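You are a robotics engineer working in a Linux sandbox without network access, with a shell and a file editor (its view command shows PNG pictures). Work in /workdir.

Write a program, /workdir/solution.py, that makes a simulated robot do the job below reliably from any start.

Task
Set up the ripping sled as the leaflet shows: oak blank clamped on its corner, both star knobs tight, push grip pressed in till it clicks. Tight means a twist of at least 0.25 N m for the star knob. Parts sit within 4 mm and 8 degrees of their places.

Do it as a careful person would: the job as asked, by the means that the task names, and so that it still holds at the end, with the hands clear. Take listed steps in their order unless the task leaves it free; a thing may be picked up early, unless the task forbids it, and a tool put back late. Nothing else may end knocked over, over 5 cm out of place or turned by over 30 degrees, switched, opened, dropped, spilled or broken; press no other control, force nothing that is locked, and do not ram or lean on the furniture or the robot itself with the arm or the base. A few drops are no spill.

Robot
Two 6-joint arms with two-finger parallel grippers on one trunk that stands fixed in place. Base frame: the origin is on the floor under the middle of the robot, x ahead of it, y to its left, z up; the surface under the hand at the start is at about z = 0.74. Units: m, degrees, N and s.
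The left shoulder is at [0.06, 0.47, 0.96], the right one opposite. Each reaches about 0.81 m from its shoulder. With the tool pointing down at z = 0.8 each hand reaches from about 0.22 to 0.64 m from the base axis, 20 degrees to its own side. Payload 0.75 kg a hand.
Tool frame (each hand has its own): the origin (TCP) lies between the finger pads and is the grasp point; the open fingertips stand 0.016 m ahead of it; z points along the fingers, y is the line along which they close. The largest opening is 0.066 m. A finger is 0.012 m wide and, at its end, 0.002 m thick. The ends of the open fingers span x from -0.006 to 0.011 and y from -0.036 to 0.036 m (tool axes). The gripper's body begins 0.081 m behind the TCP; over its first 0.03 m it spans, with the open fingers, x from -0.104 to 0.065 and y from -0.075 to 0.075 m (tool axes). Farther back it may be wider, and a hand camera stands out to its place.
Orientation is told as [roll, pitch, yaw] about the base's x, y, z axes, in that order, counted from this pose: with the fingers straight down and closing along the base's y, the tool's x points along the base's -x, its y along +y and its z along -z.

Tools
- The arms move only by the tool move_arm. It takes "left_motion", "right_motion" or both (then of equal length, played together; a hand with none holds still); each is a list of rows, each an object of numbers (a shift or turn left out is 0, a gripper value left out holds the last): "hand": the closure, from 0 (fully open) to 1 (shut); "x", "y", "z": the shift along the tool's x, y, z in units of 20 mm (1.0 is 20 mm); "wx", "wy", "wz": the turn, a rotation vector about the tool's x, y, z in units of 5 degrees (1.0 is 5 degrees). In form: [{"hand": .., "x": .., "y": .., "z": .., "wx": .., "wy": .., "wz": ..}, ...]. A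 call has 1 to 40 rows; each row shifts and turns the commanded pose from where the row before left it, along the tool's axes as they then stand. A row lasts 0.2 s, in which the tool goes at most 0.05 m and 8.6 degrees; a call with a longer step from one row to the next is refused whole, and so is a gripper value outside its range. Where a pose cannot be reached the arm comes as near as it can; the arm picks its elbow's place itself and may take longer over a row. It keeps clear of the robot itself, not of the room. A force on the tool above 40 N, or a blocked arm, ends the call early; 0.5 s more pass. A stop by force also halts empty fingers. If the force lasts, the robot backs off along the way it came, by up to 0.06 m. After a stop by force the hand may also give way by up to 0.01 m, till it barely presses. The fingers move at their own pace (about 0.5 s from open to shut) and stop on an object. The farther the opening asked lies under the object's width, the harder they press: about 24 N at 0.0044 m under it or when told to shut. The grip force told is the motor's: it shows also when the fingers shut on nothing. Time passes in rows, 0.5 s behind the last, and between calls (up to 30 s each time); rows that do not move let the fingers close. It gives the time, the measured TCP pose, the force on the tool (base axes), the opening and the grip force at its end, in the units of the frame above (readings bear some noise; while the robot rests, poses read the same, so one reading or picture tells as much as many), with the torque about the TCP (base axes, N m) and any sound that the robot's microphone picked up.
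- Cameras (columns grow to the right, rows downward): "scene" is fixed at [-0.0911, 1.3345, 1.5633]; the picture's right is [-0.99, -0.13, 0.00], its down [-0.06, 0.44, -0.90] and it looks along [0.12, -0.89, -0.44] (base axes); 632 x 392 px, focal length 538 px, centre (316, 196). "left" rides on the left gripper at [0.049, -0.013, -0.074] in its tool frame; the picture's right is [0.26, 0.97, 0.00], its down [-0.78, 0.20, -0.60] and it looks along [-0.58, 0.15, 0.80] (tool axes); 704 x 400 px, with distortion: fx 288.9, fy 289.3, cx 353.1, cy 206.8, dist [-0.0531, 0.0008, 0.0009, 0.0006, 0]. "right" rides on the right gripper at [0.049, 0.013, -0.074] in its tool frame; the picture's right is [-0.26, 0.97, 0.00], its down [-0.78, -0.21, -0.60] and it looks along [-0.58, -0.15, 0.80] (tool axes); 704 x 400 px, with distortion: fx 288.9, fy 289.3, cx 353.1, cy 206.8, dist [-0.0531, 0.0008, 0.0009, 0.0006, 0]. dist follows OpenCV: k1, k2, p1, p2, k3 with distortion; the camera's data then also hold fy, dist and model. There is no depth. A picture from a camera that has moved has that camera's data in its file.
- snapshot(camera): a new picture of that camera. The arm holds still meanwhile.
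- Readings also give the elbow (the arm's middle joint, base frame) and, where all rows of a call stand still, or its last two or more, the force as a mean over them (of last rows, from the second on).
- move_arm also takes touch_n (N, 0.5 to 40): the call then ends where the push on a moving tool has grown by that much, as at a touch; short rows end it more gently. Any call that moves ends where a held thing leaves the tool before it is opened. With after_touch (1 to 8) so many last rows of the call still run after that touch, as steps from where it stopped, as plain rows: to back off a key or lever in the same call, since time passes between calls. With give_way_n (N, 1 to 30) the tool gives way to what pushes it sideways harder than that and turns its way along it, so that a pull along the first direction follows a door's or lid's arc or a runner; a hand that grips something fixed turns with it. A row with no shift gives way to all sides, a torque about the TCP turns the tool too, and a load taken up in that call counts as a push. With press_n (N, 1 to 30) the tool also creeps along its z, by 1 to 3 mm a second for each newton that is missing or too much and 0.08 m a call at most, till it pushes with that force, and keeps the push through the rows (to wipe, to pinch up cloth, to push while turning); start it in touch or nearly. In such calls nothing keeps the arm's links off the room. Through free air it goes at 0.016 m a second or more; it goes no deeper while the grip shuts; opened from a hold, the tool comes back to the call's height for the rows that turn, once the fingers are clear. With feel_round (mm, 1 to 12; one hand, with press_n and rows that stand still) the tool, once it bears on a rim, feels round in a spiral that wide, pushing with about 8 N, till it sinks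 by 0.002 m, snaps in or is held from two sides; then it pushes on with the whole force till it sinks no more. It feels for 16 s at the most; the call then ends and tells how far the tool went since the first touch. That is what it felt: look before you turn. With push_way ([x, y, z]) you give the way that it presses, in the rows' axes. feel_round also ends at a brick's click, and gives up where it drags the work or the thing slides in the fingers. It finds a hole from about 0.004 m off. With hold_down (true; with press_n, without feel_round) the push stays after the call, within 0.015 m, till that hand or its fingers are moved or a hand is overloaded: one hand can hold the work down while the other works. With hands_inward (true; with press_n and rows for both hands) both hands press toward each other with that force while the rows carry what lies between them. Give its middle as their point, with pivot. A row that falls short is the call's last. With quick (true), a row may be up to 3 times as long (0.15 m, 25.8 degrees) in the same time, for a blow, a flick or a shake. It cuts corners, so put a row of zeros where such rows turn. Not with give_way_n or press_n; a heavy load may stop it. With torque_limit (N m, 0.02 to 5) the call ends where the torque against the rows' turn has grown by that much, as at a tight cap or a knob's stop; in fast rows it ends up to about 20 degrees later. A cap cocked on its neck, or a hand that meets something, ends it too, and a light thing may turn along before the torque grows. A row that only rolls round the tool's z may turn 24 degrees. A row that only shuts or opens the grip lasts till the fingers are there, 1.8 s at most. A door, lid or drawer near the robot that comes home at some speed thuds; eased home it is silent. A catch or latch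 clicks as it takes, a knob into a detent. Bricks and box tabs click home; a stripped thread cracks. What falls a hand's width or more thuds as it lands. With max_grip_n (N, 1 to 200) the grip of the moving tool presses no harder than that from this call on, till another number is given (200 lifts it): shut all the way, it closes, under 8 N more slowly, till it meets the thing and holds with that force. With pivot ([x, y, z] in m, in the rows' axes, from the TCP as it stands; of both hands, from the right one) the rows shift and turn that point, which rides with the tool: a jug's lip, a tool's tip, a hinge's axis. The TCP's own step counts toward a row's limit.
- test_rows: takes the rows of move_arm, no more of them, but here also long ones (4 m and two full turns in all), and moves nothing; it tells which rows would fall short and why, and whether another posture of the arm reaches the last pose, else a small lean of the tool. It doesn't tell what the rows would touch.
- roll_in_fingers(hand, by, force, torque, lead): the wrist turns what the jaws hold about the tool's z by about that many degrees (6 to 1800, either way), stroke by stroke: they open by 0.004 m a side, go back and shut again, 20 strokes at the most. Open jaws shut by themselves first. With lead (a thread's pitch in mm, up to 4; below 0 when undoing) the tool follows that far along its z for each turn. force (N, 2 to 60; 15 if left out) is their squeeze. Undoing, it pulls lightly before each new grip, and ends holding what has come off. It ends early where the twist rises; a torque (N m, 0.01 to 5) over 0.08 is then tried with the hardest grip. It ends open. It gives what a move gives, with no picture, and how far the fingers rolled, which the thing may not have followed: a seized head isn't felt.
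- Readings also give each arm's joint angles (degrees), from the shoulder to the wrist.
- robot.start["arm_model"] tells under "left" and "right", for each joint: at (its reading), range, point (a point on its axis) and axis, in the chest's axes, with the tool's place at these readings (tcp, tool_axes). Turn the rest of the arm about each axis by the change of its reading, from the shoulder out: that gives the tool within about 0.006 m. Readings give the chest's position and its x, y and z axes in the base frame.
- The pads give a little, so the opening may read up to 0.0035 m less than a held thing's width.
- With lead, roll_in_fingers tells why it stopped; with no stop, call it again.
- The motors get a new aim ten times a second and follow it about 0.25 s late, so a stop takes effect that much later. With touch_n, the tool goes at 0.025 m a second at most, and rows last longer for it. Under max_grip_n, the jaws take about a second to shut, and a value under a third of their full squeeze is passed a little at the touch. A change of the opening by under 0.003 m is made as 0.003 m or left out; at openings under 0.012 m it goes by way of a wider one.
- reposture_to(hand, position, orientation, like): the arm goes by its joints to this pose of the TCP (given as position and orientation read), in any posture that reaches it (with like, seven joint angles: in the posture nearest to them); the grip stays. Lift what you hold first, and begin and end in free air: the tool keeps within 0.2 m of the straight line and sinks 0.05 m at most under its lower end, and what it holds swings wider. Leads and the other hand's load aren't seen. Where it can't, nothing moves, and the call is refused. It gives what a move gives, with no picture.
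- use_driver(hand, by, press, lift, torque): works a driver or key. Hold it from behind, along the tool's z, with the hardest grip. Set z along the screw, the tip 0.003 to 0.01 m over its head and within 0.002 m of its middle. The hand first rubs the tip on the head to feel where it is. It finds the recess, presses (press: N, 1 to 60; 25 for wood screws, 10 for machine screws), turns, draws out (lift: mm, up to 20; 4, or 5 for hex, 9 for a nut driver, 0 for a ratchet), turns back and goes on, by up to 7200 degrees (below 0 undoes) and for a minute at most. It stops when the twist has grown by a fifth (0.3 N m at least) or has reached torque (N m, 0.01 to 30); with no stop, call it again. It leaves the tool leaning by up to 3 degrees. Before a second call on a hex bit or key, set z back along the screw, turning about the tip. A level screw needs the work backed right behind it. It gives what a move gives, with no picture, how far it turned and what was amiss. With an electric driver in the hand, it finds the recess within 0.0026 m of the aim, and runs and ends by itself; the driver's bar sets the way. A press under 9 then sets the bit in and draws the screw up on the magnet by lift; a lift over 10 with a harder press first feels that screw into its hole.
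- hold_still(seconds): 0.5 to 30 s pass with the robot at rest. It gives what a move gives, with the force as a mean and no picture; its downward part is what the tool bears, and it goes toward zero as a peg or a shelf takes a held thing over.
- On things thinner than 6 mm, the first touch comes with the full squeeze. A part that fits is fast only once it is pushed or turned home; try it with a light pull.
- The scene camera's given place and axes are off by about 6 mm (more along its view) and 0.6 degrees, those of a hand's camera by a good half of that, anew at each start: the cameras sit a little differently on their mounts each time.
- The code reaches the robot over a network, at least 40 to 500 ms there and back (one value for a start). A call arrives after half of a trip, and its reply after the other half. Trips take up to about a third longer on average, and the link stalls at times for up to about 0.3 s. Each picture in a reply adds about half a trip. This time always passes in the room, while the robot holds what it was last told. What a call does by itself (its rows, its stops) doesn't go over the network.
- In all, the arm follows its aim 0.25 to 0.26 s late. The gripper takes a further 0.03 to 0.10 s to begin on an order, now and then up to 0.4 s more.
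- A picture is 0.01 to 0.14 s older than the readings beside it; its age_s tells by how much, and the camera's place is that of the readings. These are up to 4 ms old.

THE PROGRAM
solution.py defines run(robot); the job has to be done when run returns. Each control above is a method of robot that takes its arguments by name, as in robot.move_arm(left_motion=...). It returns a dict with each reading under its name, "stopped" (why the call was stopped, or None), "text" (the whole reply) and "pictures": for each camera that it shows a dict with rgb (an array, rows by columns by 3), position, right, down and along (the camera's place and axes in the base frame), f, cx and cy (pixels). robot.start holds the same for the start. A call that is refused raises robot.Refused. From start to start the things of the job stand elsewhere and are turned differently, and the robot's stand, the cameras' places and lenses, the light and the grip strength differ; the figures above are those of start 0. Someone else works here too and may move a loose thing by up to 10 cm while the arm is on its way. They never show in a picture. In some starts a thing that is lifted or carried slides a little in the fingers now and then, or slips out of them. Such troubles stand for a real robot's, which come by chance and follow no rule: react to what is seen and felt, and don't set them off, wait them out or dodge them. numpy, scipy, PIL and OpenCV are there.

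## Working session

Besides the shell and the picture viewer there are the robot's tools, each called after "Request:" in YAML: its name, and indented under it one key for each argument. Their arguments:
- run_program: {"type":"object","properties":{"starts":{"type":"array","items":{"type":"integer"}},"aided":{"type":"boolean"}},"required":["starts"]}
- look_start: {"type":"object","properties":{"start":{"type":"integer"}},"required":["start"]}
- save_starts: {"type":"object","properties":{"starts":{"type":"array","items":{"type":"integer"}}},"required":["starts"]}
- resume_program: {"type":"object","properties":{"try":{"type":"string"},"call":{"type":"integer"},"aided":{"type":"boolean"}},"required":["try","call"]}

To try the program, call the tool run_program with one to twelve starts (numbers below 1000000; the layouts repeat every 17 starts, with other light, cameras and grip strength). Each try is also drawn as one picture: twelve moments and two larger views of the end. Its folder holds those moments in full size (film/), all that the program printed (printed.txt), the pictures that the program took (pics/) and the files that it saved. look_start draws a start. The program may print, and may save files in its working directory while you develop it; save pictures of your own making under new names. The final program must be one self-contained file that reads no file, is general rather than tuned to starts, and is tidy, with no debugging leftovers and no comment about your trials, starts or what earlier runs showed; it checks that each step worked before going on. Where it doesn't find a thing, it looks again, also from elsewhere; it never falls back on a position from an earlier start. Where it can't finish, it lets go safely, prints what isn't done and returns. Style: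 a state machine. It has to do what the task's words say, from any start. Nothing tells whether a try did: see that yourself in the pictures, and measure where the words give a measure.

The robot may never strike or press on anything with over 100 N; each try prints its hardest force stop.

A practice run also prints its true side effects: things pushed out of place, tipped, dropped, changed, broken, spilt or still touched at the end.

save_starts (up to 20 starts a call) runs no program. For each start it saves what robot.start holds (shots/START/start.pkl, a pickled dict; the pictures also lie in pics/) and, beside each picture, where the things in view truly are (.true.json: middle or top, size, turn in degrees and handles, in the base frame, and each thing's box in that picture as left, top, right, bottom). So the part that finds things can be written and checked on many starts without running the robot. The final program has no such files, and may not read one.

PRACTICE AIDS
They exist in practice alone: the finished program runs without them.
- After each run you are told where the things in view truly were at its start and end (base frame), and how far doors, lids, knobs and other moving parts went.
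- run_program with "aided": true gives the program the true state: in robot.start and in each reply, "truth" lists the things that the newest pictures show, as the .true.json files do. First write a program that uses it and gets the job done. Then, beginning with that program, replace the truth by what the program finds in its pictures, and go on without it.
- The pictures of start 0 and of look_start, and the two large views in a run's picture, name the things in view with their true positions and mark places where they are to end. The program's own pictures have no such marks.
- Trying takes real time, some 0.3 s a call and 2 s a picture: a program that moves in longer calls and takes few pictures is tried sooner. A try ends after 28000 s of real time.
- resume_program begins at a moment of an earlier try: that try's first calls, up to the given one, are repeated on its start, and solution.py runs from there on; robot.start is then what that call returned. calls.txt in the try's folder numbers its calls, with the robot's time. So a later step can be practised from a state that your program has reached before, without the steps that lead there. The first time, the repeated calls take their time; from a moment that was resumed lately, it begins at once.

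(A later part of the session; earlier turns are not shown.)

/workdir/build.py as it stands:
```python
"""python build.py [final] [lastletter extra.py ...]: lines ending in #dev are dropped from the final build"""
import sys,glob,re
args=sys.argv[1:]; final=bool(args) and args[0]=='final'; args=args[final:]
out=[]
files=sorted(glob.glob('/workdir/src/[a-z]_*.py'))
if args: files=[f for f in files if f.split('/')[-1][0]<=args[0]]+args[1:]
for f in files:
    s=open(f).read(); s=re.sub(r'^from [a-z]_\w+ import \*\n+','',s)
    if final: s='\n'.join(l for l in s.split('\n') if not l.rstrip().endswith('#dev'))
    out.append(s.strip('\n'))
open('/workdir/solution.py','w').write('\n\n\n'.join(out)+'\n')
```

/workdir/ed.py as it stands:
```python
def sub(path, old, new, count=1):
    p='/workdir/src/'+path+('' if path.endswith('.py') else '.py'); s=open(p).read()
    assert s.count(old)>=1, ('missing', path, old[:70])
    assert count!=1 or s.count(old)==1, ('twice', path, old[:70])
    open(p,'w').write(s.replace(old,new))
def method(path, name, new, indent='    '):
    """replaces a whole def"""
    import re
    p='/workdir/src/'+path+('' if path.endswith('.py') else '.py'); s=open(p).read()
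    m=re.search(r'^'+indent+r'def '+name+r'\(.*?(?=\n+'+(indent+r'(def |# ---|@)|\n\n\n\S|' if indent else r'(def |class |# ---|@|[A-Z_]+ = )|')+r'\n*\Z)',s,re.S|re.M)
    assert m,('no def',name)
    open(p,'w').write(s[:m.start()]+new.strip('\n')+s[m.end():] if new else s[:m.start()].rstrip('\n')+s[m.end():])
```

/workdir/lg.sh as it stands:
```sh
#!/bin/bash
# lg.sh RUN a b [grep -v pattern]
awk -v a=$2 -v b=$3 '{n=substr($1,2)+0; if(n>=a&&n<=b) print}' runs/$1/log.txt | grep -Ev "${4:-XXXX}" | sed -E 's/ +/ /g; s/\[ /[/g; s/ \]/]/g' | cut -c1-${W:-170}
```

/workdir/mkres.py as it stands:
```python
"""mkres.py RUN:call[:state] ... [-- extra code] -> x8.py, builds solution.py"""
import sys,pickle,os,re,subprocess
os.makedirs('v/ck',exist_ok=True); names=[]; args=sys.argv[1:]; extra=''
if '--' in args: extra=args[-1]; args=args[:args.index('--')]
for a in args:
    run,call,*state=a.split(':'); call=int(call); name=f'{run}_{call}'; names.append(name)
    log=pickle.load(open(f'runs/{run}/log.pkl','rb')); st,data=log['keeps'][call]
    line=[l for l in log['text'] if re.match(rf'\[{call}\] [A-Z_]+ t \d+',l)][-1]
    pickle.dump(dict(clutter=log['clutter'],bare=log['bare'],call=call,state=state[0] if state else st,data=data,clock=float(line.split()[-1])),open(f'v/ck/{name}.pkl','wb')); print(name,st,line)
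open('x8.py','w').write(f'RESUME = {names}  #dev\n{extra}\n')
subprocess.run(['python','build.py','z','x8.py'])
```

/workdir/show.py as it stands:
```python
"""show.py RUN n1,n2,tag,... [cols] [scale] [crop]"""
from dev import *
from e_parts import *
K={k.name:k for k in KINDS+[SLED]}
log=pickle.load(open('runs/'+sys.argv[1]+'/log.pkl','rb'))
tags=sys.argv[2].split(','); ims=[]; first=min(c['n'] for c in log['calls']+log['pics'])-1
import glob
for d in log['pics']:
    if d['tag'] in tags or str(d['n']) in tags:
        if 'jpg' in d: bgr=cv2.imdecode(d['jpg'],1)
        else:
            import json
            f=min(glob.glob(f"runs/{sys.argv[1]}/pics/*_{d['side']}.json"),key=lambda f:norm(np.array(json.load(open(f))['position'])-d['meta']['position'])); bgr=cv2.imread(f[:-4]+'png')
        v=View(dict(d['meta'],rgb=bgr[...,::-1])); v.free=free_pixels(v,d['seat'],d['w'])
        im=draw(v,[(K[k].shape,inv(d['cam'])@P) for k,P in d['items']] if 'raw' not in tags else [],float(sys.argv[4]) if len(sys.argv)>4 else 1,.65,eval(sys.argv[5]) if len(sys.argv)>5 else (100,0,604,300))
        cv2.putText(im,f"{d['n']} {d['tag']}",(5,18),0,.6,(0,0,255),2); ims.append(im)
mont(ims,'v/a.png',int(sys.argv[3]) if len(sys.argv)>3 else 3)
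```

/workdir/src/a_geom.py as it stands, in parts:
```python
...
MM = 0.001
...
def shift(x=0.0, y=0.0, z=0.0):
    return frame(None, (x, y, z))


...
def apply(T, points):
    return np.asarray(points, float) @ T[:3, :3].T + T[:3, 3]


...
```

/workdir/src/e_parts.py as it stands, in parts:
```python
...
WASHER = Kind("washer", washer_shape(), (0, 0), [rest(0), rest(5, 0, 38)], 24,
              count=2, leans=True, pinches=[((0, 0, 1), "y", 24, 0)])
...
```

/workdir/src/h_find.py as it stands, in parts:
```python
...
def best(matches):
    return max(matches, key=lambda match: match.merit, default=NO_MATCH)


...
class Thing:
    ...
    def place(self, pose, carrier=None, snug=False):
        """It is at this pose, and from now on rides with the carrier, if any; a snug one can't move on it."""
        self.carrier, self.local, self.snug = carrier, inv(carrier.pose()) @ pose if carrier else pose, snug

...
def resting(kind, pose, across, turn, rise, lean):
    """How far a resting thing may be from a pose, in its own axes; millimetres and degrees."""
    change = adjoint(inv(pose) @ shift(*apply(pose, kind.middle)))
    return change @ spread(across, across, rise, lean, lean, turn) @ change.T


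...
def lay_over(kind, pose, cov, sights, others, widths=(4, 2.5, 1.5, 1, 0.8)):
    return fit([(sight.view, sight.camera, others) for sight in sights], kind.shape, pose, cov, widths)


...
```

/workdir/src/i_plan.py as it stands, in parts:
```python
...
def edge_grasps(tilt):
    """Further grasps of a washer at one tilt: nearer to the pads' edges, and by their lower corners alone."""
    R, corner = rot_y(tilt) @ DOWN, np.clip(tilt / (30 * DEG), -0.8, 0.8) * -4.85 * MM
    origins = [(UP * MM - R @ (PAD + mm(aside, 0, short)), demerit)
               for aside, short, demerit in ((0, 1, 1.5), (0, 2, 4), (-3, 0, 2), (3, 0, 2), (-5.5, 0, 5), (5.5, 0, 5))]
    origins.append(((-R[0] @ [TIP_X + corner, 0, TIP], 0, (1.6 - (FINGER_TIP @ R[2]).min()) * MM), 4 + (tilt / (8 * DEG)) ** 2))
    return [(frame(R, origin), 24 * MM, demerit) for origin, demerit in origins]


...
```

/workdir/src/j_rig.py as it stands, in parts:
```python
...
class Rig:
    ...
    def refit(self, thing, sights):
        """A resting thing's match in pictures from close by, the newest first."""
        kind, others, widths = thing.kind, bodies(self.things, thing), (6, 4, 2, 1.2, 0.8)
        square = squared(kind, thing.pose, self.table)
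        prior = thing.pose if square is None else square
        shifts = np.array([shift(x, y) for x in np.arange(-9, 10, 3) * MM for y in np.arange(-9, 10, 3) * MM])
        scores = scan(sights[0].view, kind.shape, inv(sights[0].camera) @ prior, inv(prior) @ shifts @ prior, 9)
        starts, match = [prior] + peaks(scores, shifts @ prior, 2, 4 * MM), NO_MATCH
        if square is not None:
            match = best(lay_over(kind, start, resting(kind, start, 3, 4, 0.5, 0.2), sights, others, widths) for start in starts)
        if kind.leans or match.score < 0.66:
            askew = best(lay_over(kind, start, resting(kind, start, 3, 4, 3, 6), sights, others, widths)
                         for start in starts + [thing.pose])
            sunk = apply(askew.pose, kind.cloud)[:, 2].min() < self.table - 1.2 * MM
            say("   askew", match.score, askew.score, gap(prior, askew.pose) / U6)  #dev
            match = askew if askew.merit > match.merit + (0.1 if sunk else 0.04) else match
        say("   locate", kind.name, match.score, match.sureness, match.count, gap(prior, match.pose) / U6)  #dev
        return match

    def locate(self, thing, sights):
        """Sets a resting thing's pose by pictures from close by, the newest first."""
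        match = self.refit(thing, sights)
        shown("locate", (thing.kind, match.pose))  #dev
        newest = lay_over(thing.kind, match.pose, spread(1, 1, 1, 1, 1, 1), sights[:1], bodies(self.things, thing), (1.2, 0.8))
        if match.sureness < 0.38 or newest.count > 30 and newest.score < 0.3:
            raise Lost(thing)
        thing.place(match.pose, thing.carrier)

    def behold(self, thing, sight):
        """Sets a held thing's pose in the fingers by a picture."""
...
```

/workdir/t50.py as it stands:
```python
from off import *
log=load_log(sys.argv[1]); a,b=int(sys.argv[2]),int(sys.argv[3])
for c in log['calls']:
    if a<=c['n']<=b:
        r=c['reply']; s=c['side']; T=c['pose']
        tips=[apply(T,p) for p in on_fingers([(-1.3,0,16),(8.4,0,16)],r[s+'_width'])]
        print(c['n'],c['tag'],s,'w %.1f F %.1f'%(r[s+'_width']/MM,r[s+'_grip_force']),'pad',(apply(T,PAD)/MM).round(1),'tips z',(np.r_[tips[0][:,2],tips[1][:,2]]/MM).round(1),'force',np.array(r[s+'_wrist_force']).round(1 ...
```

```bash
cd /workdir && W=170 ./lg.sh 030_start146 571 720 "lower|settled|sled" | head -70; cat t49.py
```

```text
[634] RESUMED 634 1054.00 1054.30
[634] FETCH t 0
[638] askew 0.98 0.98 [-0.2 0.4 0.3 -0.3 0.1 -0.]
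[638] locate washer 0.98 0.86 104 [-0.1 0.3 0. -0. -0. -0.]
[638] CHOOSE t 1065
[638] PLAN washer [359.1 -42.8 740.9] left tilt 6 > 6 pad [-0.1 -0.5 6.1] cost 7.34 to [499.7 95.1 825.9]
[638] FETCH t 1065
[641] askew 0.94 0.94 [0.2 0.2 -0.5 0.9 0.3 0.]
[641] locate washer 0.94 0.82 104 [0.2 0.1 0. 0. 0. -0.]
[644] askew 0.86 0.86 [0. 0.1 -0.1 0.1 -0.1 -0.]
[644] locate washer 0.86 0.79 208 [0. 0.1 -0. -0. -0. -0.]
[655] grip 21.70 of 24.00 tool moved [-2.7 1. 0.8 -0.4 -0.5 -0.2]
[656] CARRY t 1102
[657] TROUBLE stopped in row 27 (left hand): the held thing left the tool; the commanded pose is now the measured one 
[657] RECOVER t 1109
[659] WRITE_OFF t 1111
[659] CHOOSE t 1111
[659] SEEK t 1111
[666] suspect 0.34677365 [484.7 59.8 785.1] lying 0
[666] suspect 0.35706687 [553.3 12.5 761.9] lying 0
[673] examined 0.64908797 0.74 [497.5 53.1 763.4] lying 0 up [0. -0. 1.]
[673] askew 0.76 0.78 [0.1 -0.1 1.6 -2.1 -2.3 0.]
[673] locate washer 0.76 0.68 296 [0.1 -0.1 1. -0. -0. -0.]
[673] CHOOSE t 1140
[673] PLAN washer [498.9 -44.7 827.9] right tilt 12 ~ 12 pad [-0.9 -0.5 6.5] cost 24.01 to [325. 75. 738.9]
[673] FETCH t 1140
[677] askew 0.00 0.96 [0.2 -0.2 1.2 0.4 0.5 0.]
[677] locate washer 0.96 0.83 97 [0.2 -0.2 1.2 0.4 0.5 0.]
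[680] askew 0.00 0.80 [0. -0.1 -2.6 1.1 -2.2 0.]
[680] locate washer 0.80 0.73 189 [0. -0.1 -2.6 1.1 -2.2 0.]
[685] grip 21.80 of 24.00 tool moved [0.5 -0.7 0.3 0.3 -0.1 0.]
[686] CARRY t 1192
[688] behold washer 0.76 75 [-0.9 0.2 0.1 -0.3 1.1 -0.1] [0.76, 0.74, 0.63, 0.69]
[688] SET_DOWN t 1195
[692] set down [-2.2 1.1 -1.2 0.5 0.9 0.1]
[695] CHOOSE t 1207
[695] PLAN clamp bar [494.8 95.9 817.7] left tilt 0 ~ 0 pad [0. 0. 8.5] cost 3.67 to [349. 321.1 738.9]
[695] FETCH t 1207
[699] askew 0.00 0.76 [-0.5 0.8 -2.3 0.8 0.7 -0.4]
[699] locate clamp bar 0.76 0.68 156 [-0.5 0.8 -2.3 0.8 0.7 -0.4]
[702] askew 0.00 0.72 [0.2 -0.3 1.3 -1. -0.6 0.]
[702] locate clamp bar 0.72 0.67 404 [0.2 -0.3 1.3 -1. -0.6 0.]
[705] grip 23.40 of 24.00 tool moved [-0. -0.1 -0.7 -0.2 -0.1 -0.2]
[706] CARRY t 1259
[708] behold clamp bar 0.89 216 [-0.1 -0.3 -0.8 0.2 0.6 -0.2] [0.89, 0.89, 0.89, 0.89]
[708] SET_DOWN t 1267
[713] set down [1. 0.4 -0.1 0.4 -0.3 0.4]
[716] CHOOSE t 1279
[716] rescue washer inf 4.67
[716] PLAN clamp bar [494.9 -44.3 817.3] right tilt 12 ~ 12 pad [0. 0. 8.5] cost 4.67 to [325. -21. 738.9]
[716] FETCH t 1279
[720] askew 0.00 0.66 [-0.9 -0.2 -2.6 -1. 1. -0.3]
[720] locate clamp bar 0.66 0.60 232 [-0.9 -0.2 -2.6 -1. 1. -0.3]
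from off import *
G=grasps(WASHER); print(len(G))
for tilt in (0,12,24,36,-24):
    g,w,d=edge_grasps(tilt*DEG)[-1]; print(tilt,(apply(g,FINGER_TIP[FINGER_TIP[:,1]==0]*MM)/MM)[:,[0,2]].round(1).tolist(),round(d,1))
import glob
for f in sorted(glob.glob('runs/02[69]_*/log.pkl'))+glob.glob('runs/022_*/log.pkl'):
    run=f.split('/')[1]; log=load_log(run); txt=run
    calls=[int(l[1:l.index(']')]) for l in log['text'] if 'PLAN washer' in l]
    for call in calls[:2]:
        t0=time.time()
        try: job=load_job(log,call)
        except Exception as e: print(run,call,e); continue
        F=job.foreman; F.shunned=[]; F.stops=collections.Counter(); seats=job.open_seats()
        p=F.deliver(seats)
        if not p: txt+=' NONE'; continue
        c=apply(inv(p.hold.grasp),UP*MM)-PAD
        txt+=f" | {p.hold.arm.side[0]}{tl(p.thing.pose@p.hold.grasp)}{'>' if p.seat else '~'}{tl(p.target@p.hold.shut)} aside {c[0]/MM:.1f} short {c[2]/MM:.1f} {'SH' if p.hold.shallow else ''} ({p.cost:.1f}) {time.time()-t0:.0f}s"
    print(txt,flush=True)
```

```bash
cd /workdir && cat > e1.py <<'EOF'
from ed import *
sub('j_rig', """            match = best(lay_over(kind, start, resting(kind, start, 3, 4, 0.5, 0.2), sights, others, widths) for start in starts)
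        if kind.leans or match.score < 0.66:""", """            match = best(lay_over(kind, start, resting(kind, start, 3, 4, 0.5, 0.2), sights, others, widths) for start in starts)
        if kind is WASHER and 0 < match.score < 0.6 and len(sights) > 1:
            match = best([match, lay_over(kind, match.pose, resting(kind, square, 3, 4, 0.5, 0.2), sights[:1], others, widths)])
        if kind.leans or match.score < 0.66:""")
sub('j_rig', """        thing.place(match.pose, thing.carrier)

    def behold""", """        sunk = self.table - apply(match.pose, thing.kind.cloud)[:, 2].min() if thing.kind is WASHER else 0
        thing.place(shift(z=max(sunk - 0.2 * MM, 0)) @ match.pose, thing.carrier)

    def behold""")
sub('i_plan', "(-5.5, 0, 5), (5.5, 0, 5))]", "(-5.5, 0, 8), (5.5, 0, 8))]")
EOF
./py e1.py && ./py lint.py; ./py mkres.py 029_start146:571:choose -- "$(cat x9b.txt)"
```

```text
unused ['os', 'persistent_load', 'rebuild', 'persistent_id']
unknown attrs ['BINS', 'CELL', 'FAR', 'LAYER', 'LIFT', 'MOST_SEARCHES', 'MOST_STATES', 'MOST_STOPS', 'MOST_TROUBLES', 'SCATTER', 'X', '__dict__']
long lines [2894, 2903, 2909]
029_start146_571 fetch [571] FETCH t 929
```

Request:
resume_program:
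  try: "029_start146"
  call: 571

```text
start 146: the program ran to its end; ended at 1072 s after 73 calls; force stops 0; side effects: none; picture: runs/036_start146/film.png
truly, at the start (base frame, m): vee block middle [0.302, 0.225, 0.755], turned 43.0 degrees; end stop middle [0.596, 0.093, 0.766], turned 131.0 degrees; heel post middle [0.432, -0.171, 0.777], turned -120.0 degrees; clamp bar middle [0.606, 0.21, 0.748], turned -167.0 degrees; washer middle [0.333, -0.259, 0.753], turned -89.0 degrees; vee block middle [0.503, 0.364, 0.755], turned -31.0 degrees; end stop middle [0.307, 0.41, 0.766], turned -154.0 degrees; heel post middle [0.694, -0.087, 0.777], turned 6.0 degrees; clamp bar middle [0.451, 0.259, 0.748], turned 97.0 degrees; washer middle [0.376, -0.254, 0.752], turned -92.0 degrees; short oak blank middle [0.368, 0.1, 0.755], turned 90.0 degrees; star knob middle [0.355, -0.195, 0.751], turned 154.0 degrees; star knob middle [0.507, -0.181, 0.751], turned -24.0 degrees; push grip middle [0.605, -0.197, 0.755], turned -109.0 degrees; ripping sled middle [0.492, 0.025, 0.79], turned -90.0 degrees; rubber ring middle [0.538, 0.432, 0.744], turned -90.0 degrees
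truly, at the end (base frame, m): vee block middle [0.456, 0.091, 0.768], turned -91.0 degrees; end stop middle [0.453, -0.108, 0.773], turned 89.0 degrees; heel post middle [0.532, 0.091, 0.785], turned 180.0 degrees; clamp bar middle [0.492, -0.049, 0.818], turned -93.0 degrees; washer middle [0.496, -0.049, 0.827], turned 126.0 degrees; vee block middle [0.454, -0.049, 0.768], turned 89.0 degrees; end stop middle [0.457, 0.15, 0.773], turned -91.0 degrees; heel post middle [0.529, -0.05, 0.785], turned 66.0 degrees; clamp bar middle [0.493, 0.092, 0.818], turned -91.0 degrees; washer middle [0.498, 0.091, 0.827], turned -8.0 degrees; short oak blank middle [0.455, 0.022, 0.79], turned 89.0 degrees; star knob middle [0.355, -0.195, 0.751], turned 154.0 degrees; star knob middle [0.507, -0.181, 0.751], turned -24.0 degrees; push grip middle [0.525, 0.02, 0.787], turned -173.0 degrees; rubber ring middle [0.538, 0.432, 0.744], turned -90.0 degrees; rubber ring middle [0.538, 0.5, 0.744], turned -90.0 degrees
Not done: star knob, star knob (stopped in row 9 (right hand): the held thing left the tool; the commanded pose is now the measured one)
[589] TROUBLE stopped in row 9 (right hand): the held thing left the tool; the commanded pose is now the measured one 
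[644] END cpu 20 t 1072
```

```bash
cd /workdir && W=170 ./lg.sh 036_start146 571 720 "lower|sled" | head -70; ./py t50.py 036_start146 578 590; ./py show.py 036_start146 575,578,581,582,588 3 1.3
```

```text
[571] RESUMED 571 929.00 929.30
[571] CHOOSE t 0
[571] PLAN washer [381.1 -250. 750.9] right tilt 8 > 48 pad [3.7 -0. 5.1] cost 14.25 to [499.7 95.1 825.9]
[571] FETCH t 0
[574] askew 0.00 0.80 [0.3 0.1 -0.7 -0.3 -0.9 -0.1]
[574] locate washer 0.80 0.68 104 [0.3 0.1 -0.7 -0.3 -0.9 -0.1]
[574] CHOOSE t 945
[574] PLAN washer [380.9 -250.3 750.2] right tilt 46 ~ 6 pad [-0.5 -0.1 6.1] cost 26.84 to [325. 0. 738.9]
[574] FETCH t 945
[577] askew 0.00 0.64 [0.1 0.7 0.8 0. 1.3 -0.]
[577] locate washer 0.64 0.53 104 [0.1 0.7 0.8 0. 1.3 -0.]
[580] askew 0.00 0.67 [-1.9 0.3 1.2 -0.4 1. -0.2]
[580] locate washer 0.67 0.60 208 [-1.9 0.3 1.2 -0.4 1. -0.2]
[582] settled [0.1 0.9 0.2 -0.1 0.2 0.2] 1
[585] grip 21.30 of 24.00 tool moved [-3.6 1.9 2.4 -0.4 0.6 -0.1]
[586] CARRY t 972
[588] behold washer 0.85 77 [-2. 0.5 0.8 0.2 1.2 0.3] [0.85, 0.91, 0.77, 0.86]
[588] SET_DOWN t 977
[589] TROUBLE stopped in row 9 (right hand): the held thing left the tool; the commanded pose is now the measured one 
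[589] RECOVER t 980
[592] WRITE_OFF t 984
[592] CHOOSE t 984
[592] SEEK t 984
[599] suspect 0.7788019 [326.9 -3.4 741.4] lying 0
[606] examined 0.62894833 0.73 [326.7 -3.5 741.] lying 0 up [0.1 0. 1.]
[606] askew 0.75 0.76 [0.1 0. 0.1 0.2 -3.3 -0.]
[606] locate washer 0.75 0.66 312 [-0. -0. 0.2 0. -0. 0.]
[606] CHOOSE t 1009
[606] PLAN washer [326.7 -3.5 741.1] left tilt 0 > 0 pad [0. 0. 5.6] cost 7.41 to [499.7 95.1 825.9]
[606] FETCH t 1009
[610] askew 0.98 0.98 [-0.1 0.4 0.7 -0. 0.4 -0.]
[610] locate washer 0.98 0.85 104 [0. 0.4 0.1 -0. -0. 0.]
[613] askew 0.85 0.86 [0.3 -0.1 -0.9 -0.5 -3.2 -0.]
[613] locate washer 0.85 0.78 208 [-0. -0.1 -0.2 -0. -0. -0.]
[621] settled [0.6 -1.2 0.5 -0.2 -0.2 -0.2] 6
[624] grip 22.60 of 24.00 tool moved [0.6 -0.5 1.1 -0. 0.3 -0.2]
[625] CARRY t 1041
[627] behold washer 0.77 78 [0.5 -0.2 -0.2 -0.5 -1.8 0.] [0.77, 0.77, 0.73, 0.75]
[627] INSERT t 1047
[629] behold washer 0.76 78 [-0.3 0.3 -0.1 0.9 2.1 0.] [0.76, 0.76, 0.74, 0.52]
[634] settled [-0.4 0. 0.2 0.7 1.1 0.1] 5
[635] entered [-0.4 0.5 -3.4]
[637] behold washer 0.76 65 [-0.2 -0.1 0.3 -0.1 0.1 0.] [0.76, 0.76, 0.59, 0.74]
[637] IN [-0.2 0.8 1.2] [0.4 0.3 -0.1]
[640] CHECK t 1063
[643] SEATED? washer 0.96 93 [-0.2 -0.6 -0.1 -0. 0. 0.] free 0.96 [-0.1 -0.7 -0.4 0.1 0.5 0.]
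[643] TICK t 1066
[643] DONE washer
[643] CHOOSE t 1066
[644] END cpu 20 t 1072
578 move right w 32.0 F 0.1 pad [ 379.  -249.7  779. ] tips z [776.7 783.5 769.  775.8] force [-2.4 -3.1  1. ] slack [ 0.2  0.5 -0.6 -0.2  0.   0.3] {} 
579 follow right w 32.0 F 0.1 pad [ 380.3 -247.9  771.8] tips z [769.5 776.2 762.  768.7] force [-1.5 -1.9  0.8] slack [ 0.3  0.6 -0.5 -0.1 -0.3  0.3] {} 
581 follow right w 32.0 F 0.0 pad [ 380.1 -248.7  759.2] tips z [756.9 763.7 749.3 756.1] force [-1.6 -3.8  1.8] slack [ 0.3  0.5 -0.5 -0.3 -0.3  0.6] {} 
582 step right w 32.0 F 0.1 pad [ 381.2 -247.8  759.1] tips z [756.6 763.4 749.3 756.2] force [-1.9 -3.8  1.6] slack [ 0.4  0.4 -0.5 -0.2 -0.4  0.4] {} 
583 step right w 31.9 F 0.0 pad [ 379.6 -248.   753.8] tips z [751.4 758.3 744.  750.9] force [-1.8 -1.7  3.7] slack [ 0.2  0.6 -0.4 -0.1 -0.3  0.1] {} 
584 bear right w 31.9 F 0.1 pad [ 379.6 -248.1  753.8] tips z [751.4 758.3 744.1 751. ] force [0.3 0.9 5.3] slack [-0.   0.9  0.3  0.5 -0.4 -0.1] {} 
585 grip right w 21.3 F 32.7 pad [ 377.4 -248.1  752.7] tips z [749.  756.  744.  750.9] force [-0.3  2.1  6.7] slack [-0.2  0.7  0.3  0.3 -0.6 -0. ] {} 
586 follow right w 21.3 F 32.5 pad [ 374.9 -249.   795.8] tips z [792.3 799.2 787.1 794. ] force [ 2.6  3.7 -1.6] slack [-0.2 -1.   0.3 -0.1 -0.1 -0.2] {} 
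587 move right w 21.3 F 32.6 pad [326.5  -3.6 795. ] tips z [790.3 791.5 790.6 791.7] force [-1.7 -2.9 -0.1] slack [ 0.1  0.8 -0.6  0.1 -0.2  0.1] {} 
589 follow right w 0.0 F 26.0 pad [326.6  -4.5 746. ] tips z [741.6 742.5 741.6 742.5] force [1.2 0.5 0.1] slack [ 0.   1.1  0.4  0.  -0.1  0. ] {} stopped in row 9 (right hand):
590 sync left w 66.0 F 0.1 pad [ 321.3  449.5 1043.7] tips z [1039.6 1039.5 1040.  1039.9] force [ 1.2 -0.7  0.6] slack [-0.   0.3  0.  -0.  -0.1 -0. ] {} 
```

```bash
cd /workdir && python build.py && df -h . | tail -1 && du -sh runs
```

```text
/dev/vda        252G  7.9G   74G  10% /
5.9G	runs
```

Request:
run_program:
  starts: [153,154,155,156,157,158]

```text
start 153: the program ran to its end; ended at 2340 s after 1925 calls; force stops 0; side effects: none; picture: runs/037_start153/film.png
truly, at the start (base frame, m): vee block middle [0.355, 0.306, 0.755], turned 127.0 degrees; end stop middle [0.27, 0.108, 0.766], turned -84.0 degrees; heel post middle [0.305, -0.371, 0.777], turned 108.0 degrees; clamp bar middle [0.601, 0.106, 0.748], turned 57.0 degrees; washer middle [0.272, -0.31, 0.753], turned -90.0 degrees; vee block middle [0.407, 0.209, 0.755], turned 29.0 degrees; end stop middle [0.309, 0.393, 0.766], turned -140.0 degrees; heel post middle [0.547, -0.241, 0.777], turned -81.0 degrees; clamp bar middle [0.59, 0.21, 0.748], turned -169.0 degrees; washer middle [0.328, -0.31, 0.753], turned -90.0 degrees; short oak blank middle [0.328, -0.056, 0.755], turned -88.0 degrees; star knob middle [0.494, -0.236, 0.751], turned -93.0 degrees; star knob middle [0.608, -0.155, 0.751], turned 36.0 degrees; push grip middle [0.364, -0.303, 0.755], turned 150.0 degrees; ripping sled middle [0.442, -0.025, 0.79], turned -90.0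 degrees; rubber ring middle [0.488, 0.382, 0.744], turned -90.0 degrees
truly, at the end (base frame, m): vee block middle [0.408, -0.095, 0.768], turned 90.0 degrees; heel post middle [0.484, 0.045, 0.785], turned 14.0 degrees; clamp bar middle [0.446, -0.096, 0.818], turned -91.0 degrees; washer middle [0.45, -0.095, 0.827], turned 127.0 degrees; vee block middle [0.407, 0.044, 0.768], turned 90.0 degrees; end stop middle [0.408, 0.104, 0.773], turned -90.0 degrees; heel post middle [0.483, -0.095, 0.785], turned -7.0 degrees; clamp bar middle [0.446, 0.044, 0.818], turned -91.0 degrees; washer middle [0.452, 0.061, 0.762], turned -165.0 degrees; short oak blank middle [0.407, -0.027, 0.79], turned -90.0 degrees; star knob middle [0.494, -0.236, 0.751], turned -93.0 degrees; star knob middle [0.608, -0.155, 0.751], turned 36.0 degrees; push grip middle [0.478, -0.025, 0.787], turned -51.0 degrees; rubber ring middle [0.488, 0.45, 0.744], turned -90.0 degrees; rubber ring middle [0.488, 0.518, 0.744], turned -90.0 degrees; rubber ring middle [0.488, 0.382, 0.744], turned -90.0 degrees
    NOT IN [-0.3  1.4 10.4] [0.5 0.9 0.2]
[1150]    NOT IN [ 0.9  2.8 10.5] [0.  1.2 0.6]
[1150] TROUBLE the washer doesn't go in 
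[1170]    NOT IN [ 0.4  2.1 10.4] [0.5 1.  0.2]
[1189]    NOT IN [-0.2 -0.9  8.9] [ 0.5 -0.8 -0.8]
[1208]    NOT IN [-0.6 -0.9  9.1] [0.7 0.2 0.4]
[1228]    NOT IN [ 1.3  1.2 10.4] [-0.   1.2 -0.1]
[1247]    NOT IN [ 2.1  0.5 10.4] [0.5 0.7 0.6]
[1266]    NOT IN [-0.9 -0.9  9. ] [-0.1 -0.9 -0.5]
[1285]    NOT IN [ 0.7  0.9 10.3] [0.4 0.7 0.3]
[1285] TROUBLE the washer doesn't go in 
[1305]    NOT IN [ 0.4  2.5 10.3] [-0.3  1.   0.2]
[1320]    NOT IN [ 0.1  1.3 10.4] [-0.1  0.6  0.5]
[1339]    NOT IN [-0.2  3.6 10.4] [-0.2  0.8  0.3]
[1358]    NOT IN [-0.3 -0.9  8.9] [ 0.1 -0.4 -0.2]
[1377]    NOT IN [ 1.7  0.2 10.4] [0.2 0.3 0.2]
[1396]    NOT IN [-0.7 -0.8  8.8] [ 0.5 -0.1 -0.1]
[1415]    NOT IN [-0.8 -1.2  8.9] [0.2 0.2 0.3]
[1415] TROUBLE the washer doesn't go in 
[1434]    NOT IN [-1.2 -1.1  8.9] [-0.1 -1.1 -0.5]
[1454]    NOT IN [ 2.5  1.4 10.5] [ 0.6  1.6 -0. ]
[1472]    NOT IN [ 0.9  2.8 10. ] [0.6 0.3 0.2]
[1493]    NOT IN [-0.3 -1.1  8.8] [ 0.3 -0.5  0.1]
[1512]    NOT IN [ 1.5  1.2 10.2] [-0.1  0.4 -0.2]
[1531]    NOT IN [-1.  -1.2  8.9] [ 0.4 -0.6 -0.4]
[1549]    NOT IN [-0.8 -1.3  8.7] [0.4 0.3 0.5]
[1549] TROUBLE the washer doesn't go in 
[1570]    NOT IN [-0.2 -0.5  9. ] [-0.1 -1.  -0.2]
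[1589]    NOT IN [-0.2 -0.7  9.3] [ 0.5 -0.8 -0.4]
[1605]    NOT IN [-0.3 -0.6  8.9] [ 0.2 -1.2 -0.5]
[1621]    NOT IN [-0.2 -0.5  8.9] [ 0.5  0.6 -0.4]
[1640]    NOT IN [ 2.5  2.8 10.4] [-0.8  0.1  0.1]
[1653]    NOT IN [-1.  -0.2  9.5] [0.5 0.2 0.3]
[1672]    NOT IN [-0.2 -0.7  9.4] [ 0.7  0.2 -0.2]
[1672] TROUBLE the washer doesn't go in 
[1684]    NOT IN [-0.6 -0.4  9.5] [0.1 0.1 0. ]
[1702]    NOT IN [-0.3 -1.   9.7] [ 0.2  0.5 -0.1]
[1721]    NOT IN [-0.4 -0.1  9.7] [-0.3 -0.9 -0.1]
[1740]    NOT IN [-1.  -1.5  9.8] [ 0.1 -0.3  0.3]
[1759]    NOT IN [ 4.5  4.3 10.2] [-1.1 -1.7  0.2]
[1776]    NOT IN [-0.   3.  10.9] [0.3 0.7 1.1]
[1793]    NOT IN [ 1.5  2.6 11. ] [-0.5  0.5  0.3]
[1793] TROUBLE the washer doesn't go in 
[1809]    NOT IN [ 0.2 -0.5 10.5] [0.2 0.3 0. ]
[1827]    NOT IN [ 1.1  3.2 11. ] [-0.1  0.3  0.9]
[1843]    NOT IN [ 1.2  2.6 10.8] [0.4 0.4 0.5]
[1862]    NOT IN [-1.  -0.3 10.5] [-0.6 -0.7  0.3]
[1881]    NOT IN [ 2.2  1.8 10.7] [0.4 0.5 0.3]
[1901]    NOT IN [-0.   2.1 11. ] [0.2 0.9 0.6]
[1920]    NOT IN [ 0.1  1.7 11. ] [-0.5  0.5  0.1]
[1920] TROUBLE the washer doesn't go in 
[1925] END cpu 169 t 2340

start 154: the program ran to its end; ended at 2380 s after 1257 calls; force stops 0; side effects: none; picture: runs/037_start154/film.png
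truly, at the start (base frame, m): vee block middle [0.322, 0.223, 0.755], turned 28.0 degrees; end stop middle [0.659, 0.033, 0.766], turned 42.0 degrees; heel post middle [0.664, -0.232, 0.777], turned -154.0 degrees; clamp bar middle [0.644, 0.099, 0.748], turned -117.0 degrees; washer middle [0.322, -0.26, 0.753], turned -90.0 degrees; vee block middle [0.342, 0.369, 0.755], turned 88.0 degrees; end stop middle [0.438, 0.259, 0.766], turned 153.0 degrees; heel post middle [0.431, -0.191, 0.777], turned 36.0 degrees; clamp bar middle [0.495, 0.272, 0.748], turned 17.0 degrees; washer middle [0.378, -0.26, 0.753], turned -90.0 degrees; short oak blank middle [0.33, -0.013, 0.755], turned -74.0 degrees; star knob middle [0.646, -0.046, 0.751], turned 11.0 degrees; star knob middle [0.538, -0.178, 0.751], turned -15.0 degrees; push grip middle [0.688, -0.155, 0.755], turned -26.0 degrees; ripping sled middle [0.492, 0.025, 0.79], turned -90.0 degrees; rubber ring middle [0.538, 0.432, 0.744], turned -90.0 degrees
truly, at the end (base frame, m): vee block middle [0.459, 0.102, 0.768], turned -85.0 degrees; end stop middle [0.477, -0.096, 0.773], turned -85.0 degrees; heel post middle [0.534, 0.109, 0.785], turned -32.0 degrees; clamp bar middle [0.509, -0.034, 0.818], turned -86.0 degrees; washer middle [0.5, 0.105, 0.827], turned 147.0 degrees; vee block middle [0.472, -0.038, 0.768], turned -85.0 degrees; end stop middle [0.454, 0.16, 0.773], turned -85.0 degrees; clamp bar middle [0.497, 0.105, 0.818], turned -86.0 degrees; short oak blank middle [0.465, 0.032, 0.79], turned -85.0 degrees; star knob middle [0.5, 0.105, 0.84], turned -143.0 degrees; push grip middle [0.535, 0.038, 0.787], turned 177.0 degrees; rubber ring middle [0.538, 0.432, 0.744], turned -90.0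 degrees; rubber ring middle [0.538, 0.5, 0.744], turned -90.0 degrees; rubber ring middle [0.538, 0.568, 0.744], turned -90.0 degrees; rubber ring middle [0.602, 0.432, 0.744], turned -90.0 degrees; rubber ring middle [0.602, 0.5, 0.744], turned -90.0 degrees
The sled is set up.
[318]    NOT IN [ 1.3  4.6 10.9] [-1.7 -2.4  0.9]
[374] TROUBLE the heel post isn't where it was 
[552]    SLID clamp bar 0.89 138 [ 9.2 -0.1  6.8  0.1 -0.2 -0.2] [0.62, 0.89, 0.84, 0.54]
[857]    TWIST 0.08 after 48.40 in all 1915.64
[889]    TWIST 0.07 after 48.95 in all 1974.42
[925]    TWIST 0.52 after 11.29 in all 2217.92
[1231]    TWIST 0.52 after 29.09 in all 2225.13
[1253]    TWIST 0.53 after 13.93 in all 2231.85
[1257] END cpu 172 t 2379

start 155: the program ran to its end; ended at 1531 s after 931 calls; force stops 0; side effects: none; picture: runs/037_start155/film.png
truly, at the start (base frame, m): vee block middle [0.552, -0.109, 0.755], turned -2.0 degrees; end stop middle [0.286, 0.077, 0.766], turned -140.0 degrees; heel post middle [0.43, -0.476, 0.777], turned 90.0 degrees; clamp bar middle [0.618, 0.087, 0.748], turned -117.0 degrees; vee block middle [0.291, -0.006, 0.755], turned 143.0 degrees; end stop middle [0.336, 0.156, 0.766], turned 13.0 degrees; heel post middle [0.626, -0.368, 0.777], turned 177.0 degrees; clamp bar middle [0.296, 0.252, 0.748], turned 97.0 degrees; short oak blank middle [0.29, -0.179, 0.755], turned -89.0 degrees; star knob middle [0.54, -0.326, 0.751], turned -52.0 degrees; star knob middle [0.587, -0.23, 0.751], turned 0.0 degrees; push grip middle [0.409, -0.33, 0.755], turned -173.0 degrees; ripping sled middle [0.442, -0.125, 0.79], turned -90.0 degrees; leaflet middle [0.816, -0.238, 0.873], turned -95.0 degrees; rubber ring middle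 [0.488, 0.282, 0.744], turned -90.0 degrees
truly, at the end (base frame, m): vee block middle [0.408, -0.058, 0.768], turned -90.0 degrees; end stop middle [0.406, -0.256, 0.773], turned 90.0 degrees; heel post middle [0.484, -0.058, 0.785], turned -14.0 degrees; clamp bar middle [0.444, -0.198, 0.818], turned -90.0 degrees; washer middle [0.449, -0.058, 0.827], turned -114.0 degrees; vee block middle [0.407, -0.198, 0.768], turned 90.0 degrees; end stop middle [0.408, 0.001, 0.773], turned 90.0 degrees; heel post middle [0.483, -0.198, 0.785], turned -102.0 degrees; clamp bar middle [0.445, -0.058, 0.818], turned -90.0 degrees; washer middle [0.448, -0.198, 0.827], turned 90.0 degrees; short oak blank middle [0.407, -0.128, 0.79], turned 90.0 degrees; star knob middle [0.45, -0.058, 0.84], turned 69.0 degrees; star knob middle [0.449, -0.198, 0.84], turned -111.0 degrees; push grip middle [0.477, -0.128, 0.787], turned 169.0 degrees; rubber ring middle [0.488, 0.35, 0.744], turned -90.0 degrees; rubber ring middle [0.488, 0.282, 0.744], turned -90.0 degrees
The sled is set up.
[131] TROUBLE the vee block isn't in its seat 
[549] TROUBLE stopped in row 6 (right hand): the held thing left the tool; the commanded pose is now the measured one 
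[751]    TWIST 0.56 after 30.69 in all 2237.37
[913]    TWIST 0.54 after 28.00 in all 2238.18
[927]    TWIST 0.54 after 5.10 in all 2242.47
[931] END cpu 112 t 1531

start 156: the program ran to its end; ended at 2139 s after 1179 calls; force stops 0; side effects: none; picture: runs/037_start156/film.png
truly, at the start (base frame, m): vee block middle [0.507, 0.344, 0.755], turned 71.0 degrees; end stop middle [0.383, 0.112, 0.766], turned -74.0 degrees; heel post middle [0.474, -0.408, 0.777], turned 2.0 degrees; clamp bar middle [0.531, 0.258, 0.748], turned -52.0 degrees; washer middle [0.382, -0.362, 0.753], turned -85.0 degrees; vee block middle [0.471, 0.131, 0.755], turned -92.0 degrees; end stop middle [0.417, 0.19, 0.766], turned 136.0 degrees; heel post middle [0.356, -0.137, 0.777], turned 100.0 degrees; clamp bar middle [0.656, 0.204, 0.748], turned -57.0 degrees; washer middle [0.434, -0.362, 0.753], turned -95.0 degrees; short oak blank middle [0.416, -0.169, 0.755], turned -84.0 degrees; star knob middle [0.571, -0.287, 0.751], turned -95.0 degrees; star knob middle [0.498, -0.303, 0.751], turned 48.0 degrees; push grip middle [0.713, -0.284, 0.755], turned -21.0 degrees; ripping sled middle [0.542, -0.075, 0.79], turned -90.0 degrees
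truly, at the end (base frame, m): vee block middle [0.511, -0.006, 0.768], turned -93.0 degrees; end stop middle [0.502, -0.205, 0.773], turned -93.0 degrees; heel post middle [0.586, -0.01, 0.785], turned -105.0 degrees; clamp bar middle [0.549, -0.009, 0.818], turned -92.0 degrees; vee block middle [0.505, -0.147, 0.768], turned -93.0 degrees; end stop middle [0.514, 0.052, 0.773], turned -93.0 degrees; heel post middle [0.58, -0.15, 0.785], turned 81.0 degrees; clamp bar middle [0.542, -0.149, 0.818], turned -93.0 degrees; washer middle [0.546, -0.149, 0.827], turned 66.0 degrees; short oak blank middle [0.508, -0.077, 0.79], turned 87.0 degrees; star knob middle [0.546, -0.148, 0.84], turned -167.0 degrees; star knob middle [0.553, -0.009, 0.84], turned -40.0 degrees; push grip middle [0.578, -0.08, 0.787], turned -138.0 degrees; rubber ring middle [0.588, 0.4, 0.744], turned -90.0 degrees; rubber ring middle [0.588, 0.332, 0.744], turned -90.0 degrees
The sled is set up.
[120] TROUBLE the vee block isn't where it was 
[775]    TWIST 0.09 after 50.19 in all 1914.51
[827]    TWIST 0.51 after 20.06 in all 2296.39
[1153]    TWIST 0.52 after 23.28 in all 2215.17
[1175]    TWIST 0.61 after 23.24 in all 2319.64
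[1179] END cpu 122 t 2139

start 157: the program ran to its end; ended at 1892 s after 1182 calls; force stops 0; side effects: none; picture: runs/037_start157/film.png
truly, at the start (base frame, m): vee block middle [0.32, 0.198, 0.755], turned -120.0 degrees; end stop middle [0.707, 0.246, 0.766], turned 21.0 degrees; heel post middle [0.637, -0.006, 0.777], turned 116.0 degrees; clamp bar middle [0.412, 0.313, 0.748], turned 14.0 degrees; washer middle [0.319, -0.261, 0.753], turned -84.0 degrees; vee block middle [0.511, 0.252, 0.755], turned 51.0 degrees; end stop middle [0.327, 0.335, 0.766], turned 13.0 degrees; heel post middle [0.516, -0.173, 0.777], turned 18.0 degrees; clamp bar middle [0.629, 0.363, 0.748], turned -97.0 degrees; washer middle [0.377, -0.258, 0.753], turned -88.0 degrees; short oak blank middle [0.31, 0.004, 0.755], turned 82.0 degrees; star knob middle [0.605, -0.172, 0.751], turned -137.0 degrees; star knob middle [0.625, 0.077, 0.751], turned -82.0 degrees; push grip middle [0.389, -0.187, 0.755], turned -110.0 degrees; ripping sled middle [0.492, 0.025, 0.79], turned -90.0 degrees; rubber ring middle [0.538, 0.432, 0.744], turned -90.0 degrees
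truly, at the end (base frame, m): vee block middle [0.451, -0.046, 0.768], turned -90.0 degrees; end stop middle [0.452, -0.105, 0.773], turned 91.0 degrees; heel post middle [0.526, 0.095, 0.785], turned 171.0 degrees; clamp bar middle [0.489, -0.046, 0.818], turned -88.0 degrees; washer middle [0.492, 0.094, 0.827], turned 154.0 degrees; vee block middle [0.45, 0.094, 0.768], turned -90.0 degrees; end stop middle [0.45, 0.153, 0.773], turned 91.0 degrees; heel post middle [0.527, -0.046, 0.785], turned -116.0 degrees; clamp bar middle [0.488, 0.094, 0.818], turned -89.0 degrees; short oak blank middle [0.451, 0.024, 0.79], turned -90.0 degrees; star knob middle [0.493, -0.045, 0.84], turned -102.0 degrees; star knob middle [0.492, 0.095, 0.84], turned -114.0 degrees; push grip middle [0.521, 0.025, 0.787], turned -171.0 degrees; rubber ring middle [0.538, 0.432, 0.744], turned -90.0 degrees; rubber ring middle [0.538, 0.5, 0.744], turned -90.0 degrees; rubber ring middle [0.538, 0.568, 0.744], turned -90.0 degrees
The sled is set up.
[123] TROUBLE the vee block isn't in its seat 
[587]    NOT IN [0.2 0.2 6.5] [ 0.1 -0.2  0.4]
[607]    NOT IN [0.2 0.  6.6] [0.3 0.5 0.3]
[622]    NOT IN [0.3 0.4 6.6] [-0.2 -0.1 -0.6]
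[642]    NOT IN [ 0.4 -0.3  6.6] [-0.   0.9 -0.2]
[914]    TWIST 0.52 after 6.32 in all 2203.81
[1125]    TWIST 0.10 after 49.67 in all 1932.79
[1162]    TWIST 0.52 after 18.32 in all 2210.28
[1178]    TWIST 0.64 after 8.69 in all 2212.50
[1182] END cpu 168 t 1892

start 158: the program ran to its end; ended at 1668 s after 844 calls; force stops 0; side effects: none; picture: runs/037_start158/film.png
truly, at the start (base frame, m): vee block middle [0.42, 0.288, 0.755], turned -92.0 degrees; end stop middle [0.63, 0.143, 0.766], turned 128.0 degrees; heel post middle [0.643, -0.132, 0.777], turned -36.0 degrees; clamp bar middle [0.535, 0.123, 0.748], turned 67.0 degrees; washer middle [0.322, -0.36, 0.753], turned -90.0 degrees; vee block middle [0.319, 0.221, 0.755], turned -48.0 degrees; end stop middle [0.414, 0.218, 0.766], turned -13.0 degrees; heel post middle [0.395, -0.276, 0.777], turned 38.0 degrees; clamp bar middle [0.632, 0.224, 0.748], turned -93.0 degrees; washer middle [0.37, -0.358, 0.753], turned -94.0 degrees; short oak blank middle [0.318, -0.071, 0.755], turned -96.0 degrees; star knob middle [0.322, -0.29, 0.751], turned 118.0 degrees; star knob middle [0.573, -0.28, 0.751], turned 8.0 degrees; push grip middle [0.631, 0.004, 0.755], turned 16.0 degrees; ripping sled middle [0.492, -0.075, 0.79], turned -90.0 degrees; rubber ring middle [0.538, 0.332, 0.744], turned -90.0 degrees
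truly, at the end (base frame, m): vee block middle [0.458, -0.007, 0.768], turned 89.0 degrees; end stop middle [0.455, -0.206, 0.773], turned -91.0 degrees; heel post middle [0.534, -0.009, 0.785], turned -100.0 degrees; clamp bar middle [0.493, -0.148, 0.818], turned -90.0 degrees; washer middle [0.322, -0.36, 0.753], turned -90.0 degrees; vee block middle [0.456, -0.147, 0.768], turned -91.0 degrees; end stop middle [0.459, 0.052, 0.773], turned 89.0 degrees; heel post middle [0.532, -0.148, 0.785], turned 96.0 degrees; clamp bar middle [0.496, -0.008, 0.818], turned -91.0 degrees; washer middle [0.37, -0.358, 0.753], turned -94.0 degrees; short oak blank middle [0.457, -0.077, 0.79], turned -91.0 degrees; star knob middle [0.322, -0.29, 0.751], turned 118.0 degrees; star knob middle [0.573, -0.28, 0.751], turned 8.0 degrees; push grip middle [0.527, -0.078, 0.787], turned 152.0 degrees; rubber ring middle [0.538, 0.468, 0.744], turned -90.0 degrees; rubber ring middle [0.538, 0.4, 0.744], turned -90.0 degrees
Not done: washer, washer, star knob, star knob (the washer isn't to be found)
[69] TROUBLE the right arm is kept from its way 
[382]    SLID blank 0.78 195 [-3.8 -0.4  0.8  0.2  0.7  0.6] [0.67, 0.54, 0.78, 0.63]
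[524] TROUBLE the washer isn't where it was 
[626] TROUBLE the washer isn't to be found 
[738] TROUBLE the washer isn't to be found 
[841] TROUBLE the washer isn't to be found 
[844] END cpu 263 t 1668
```

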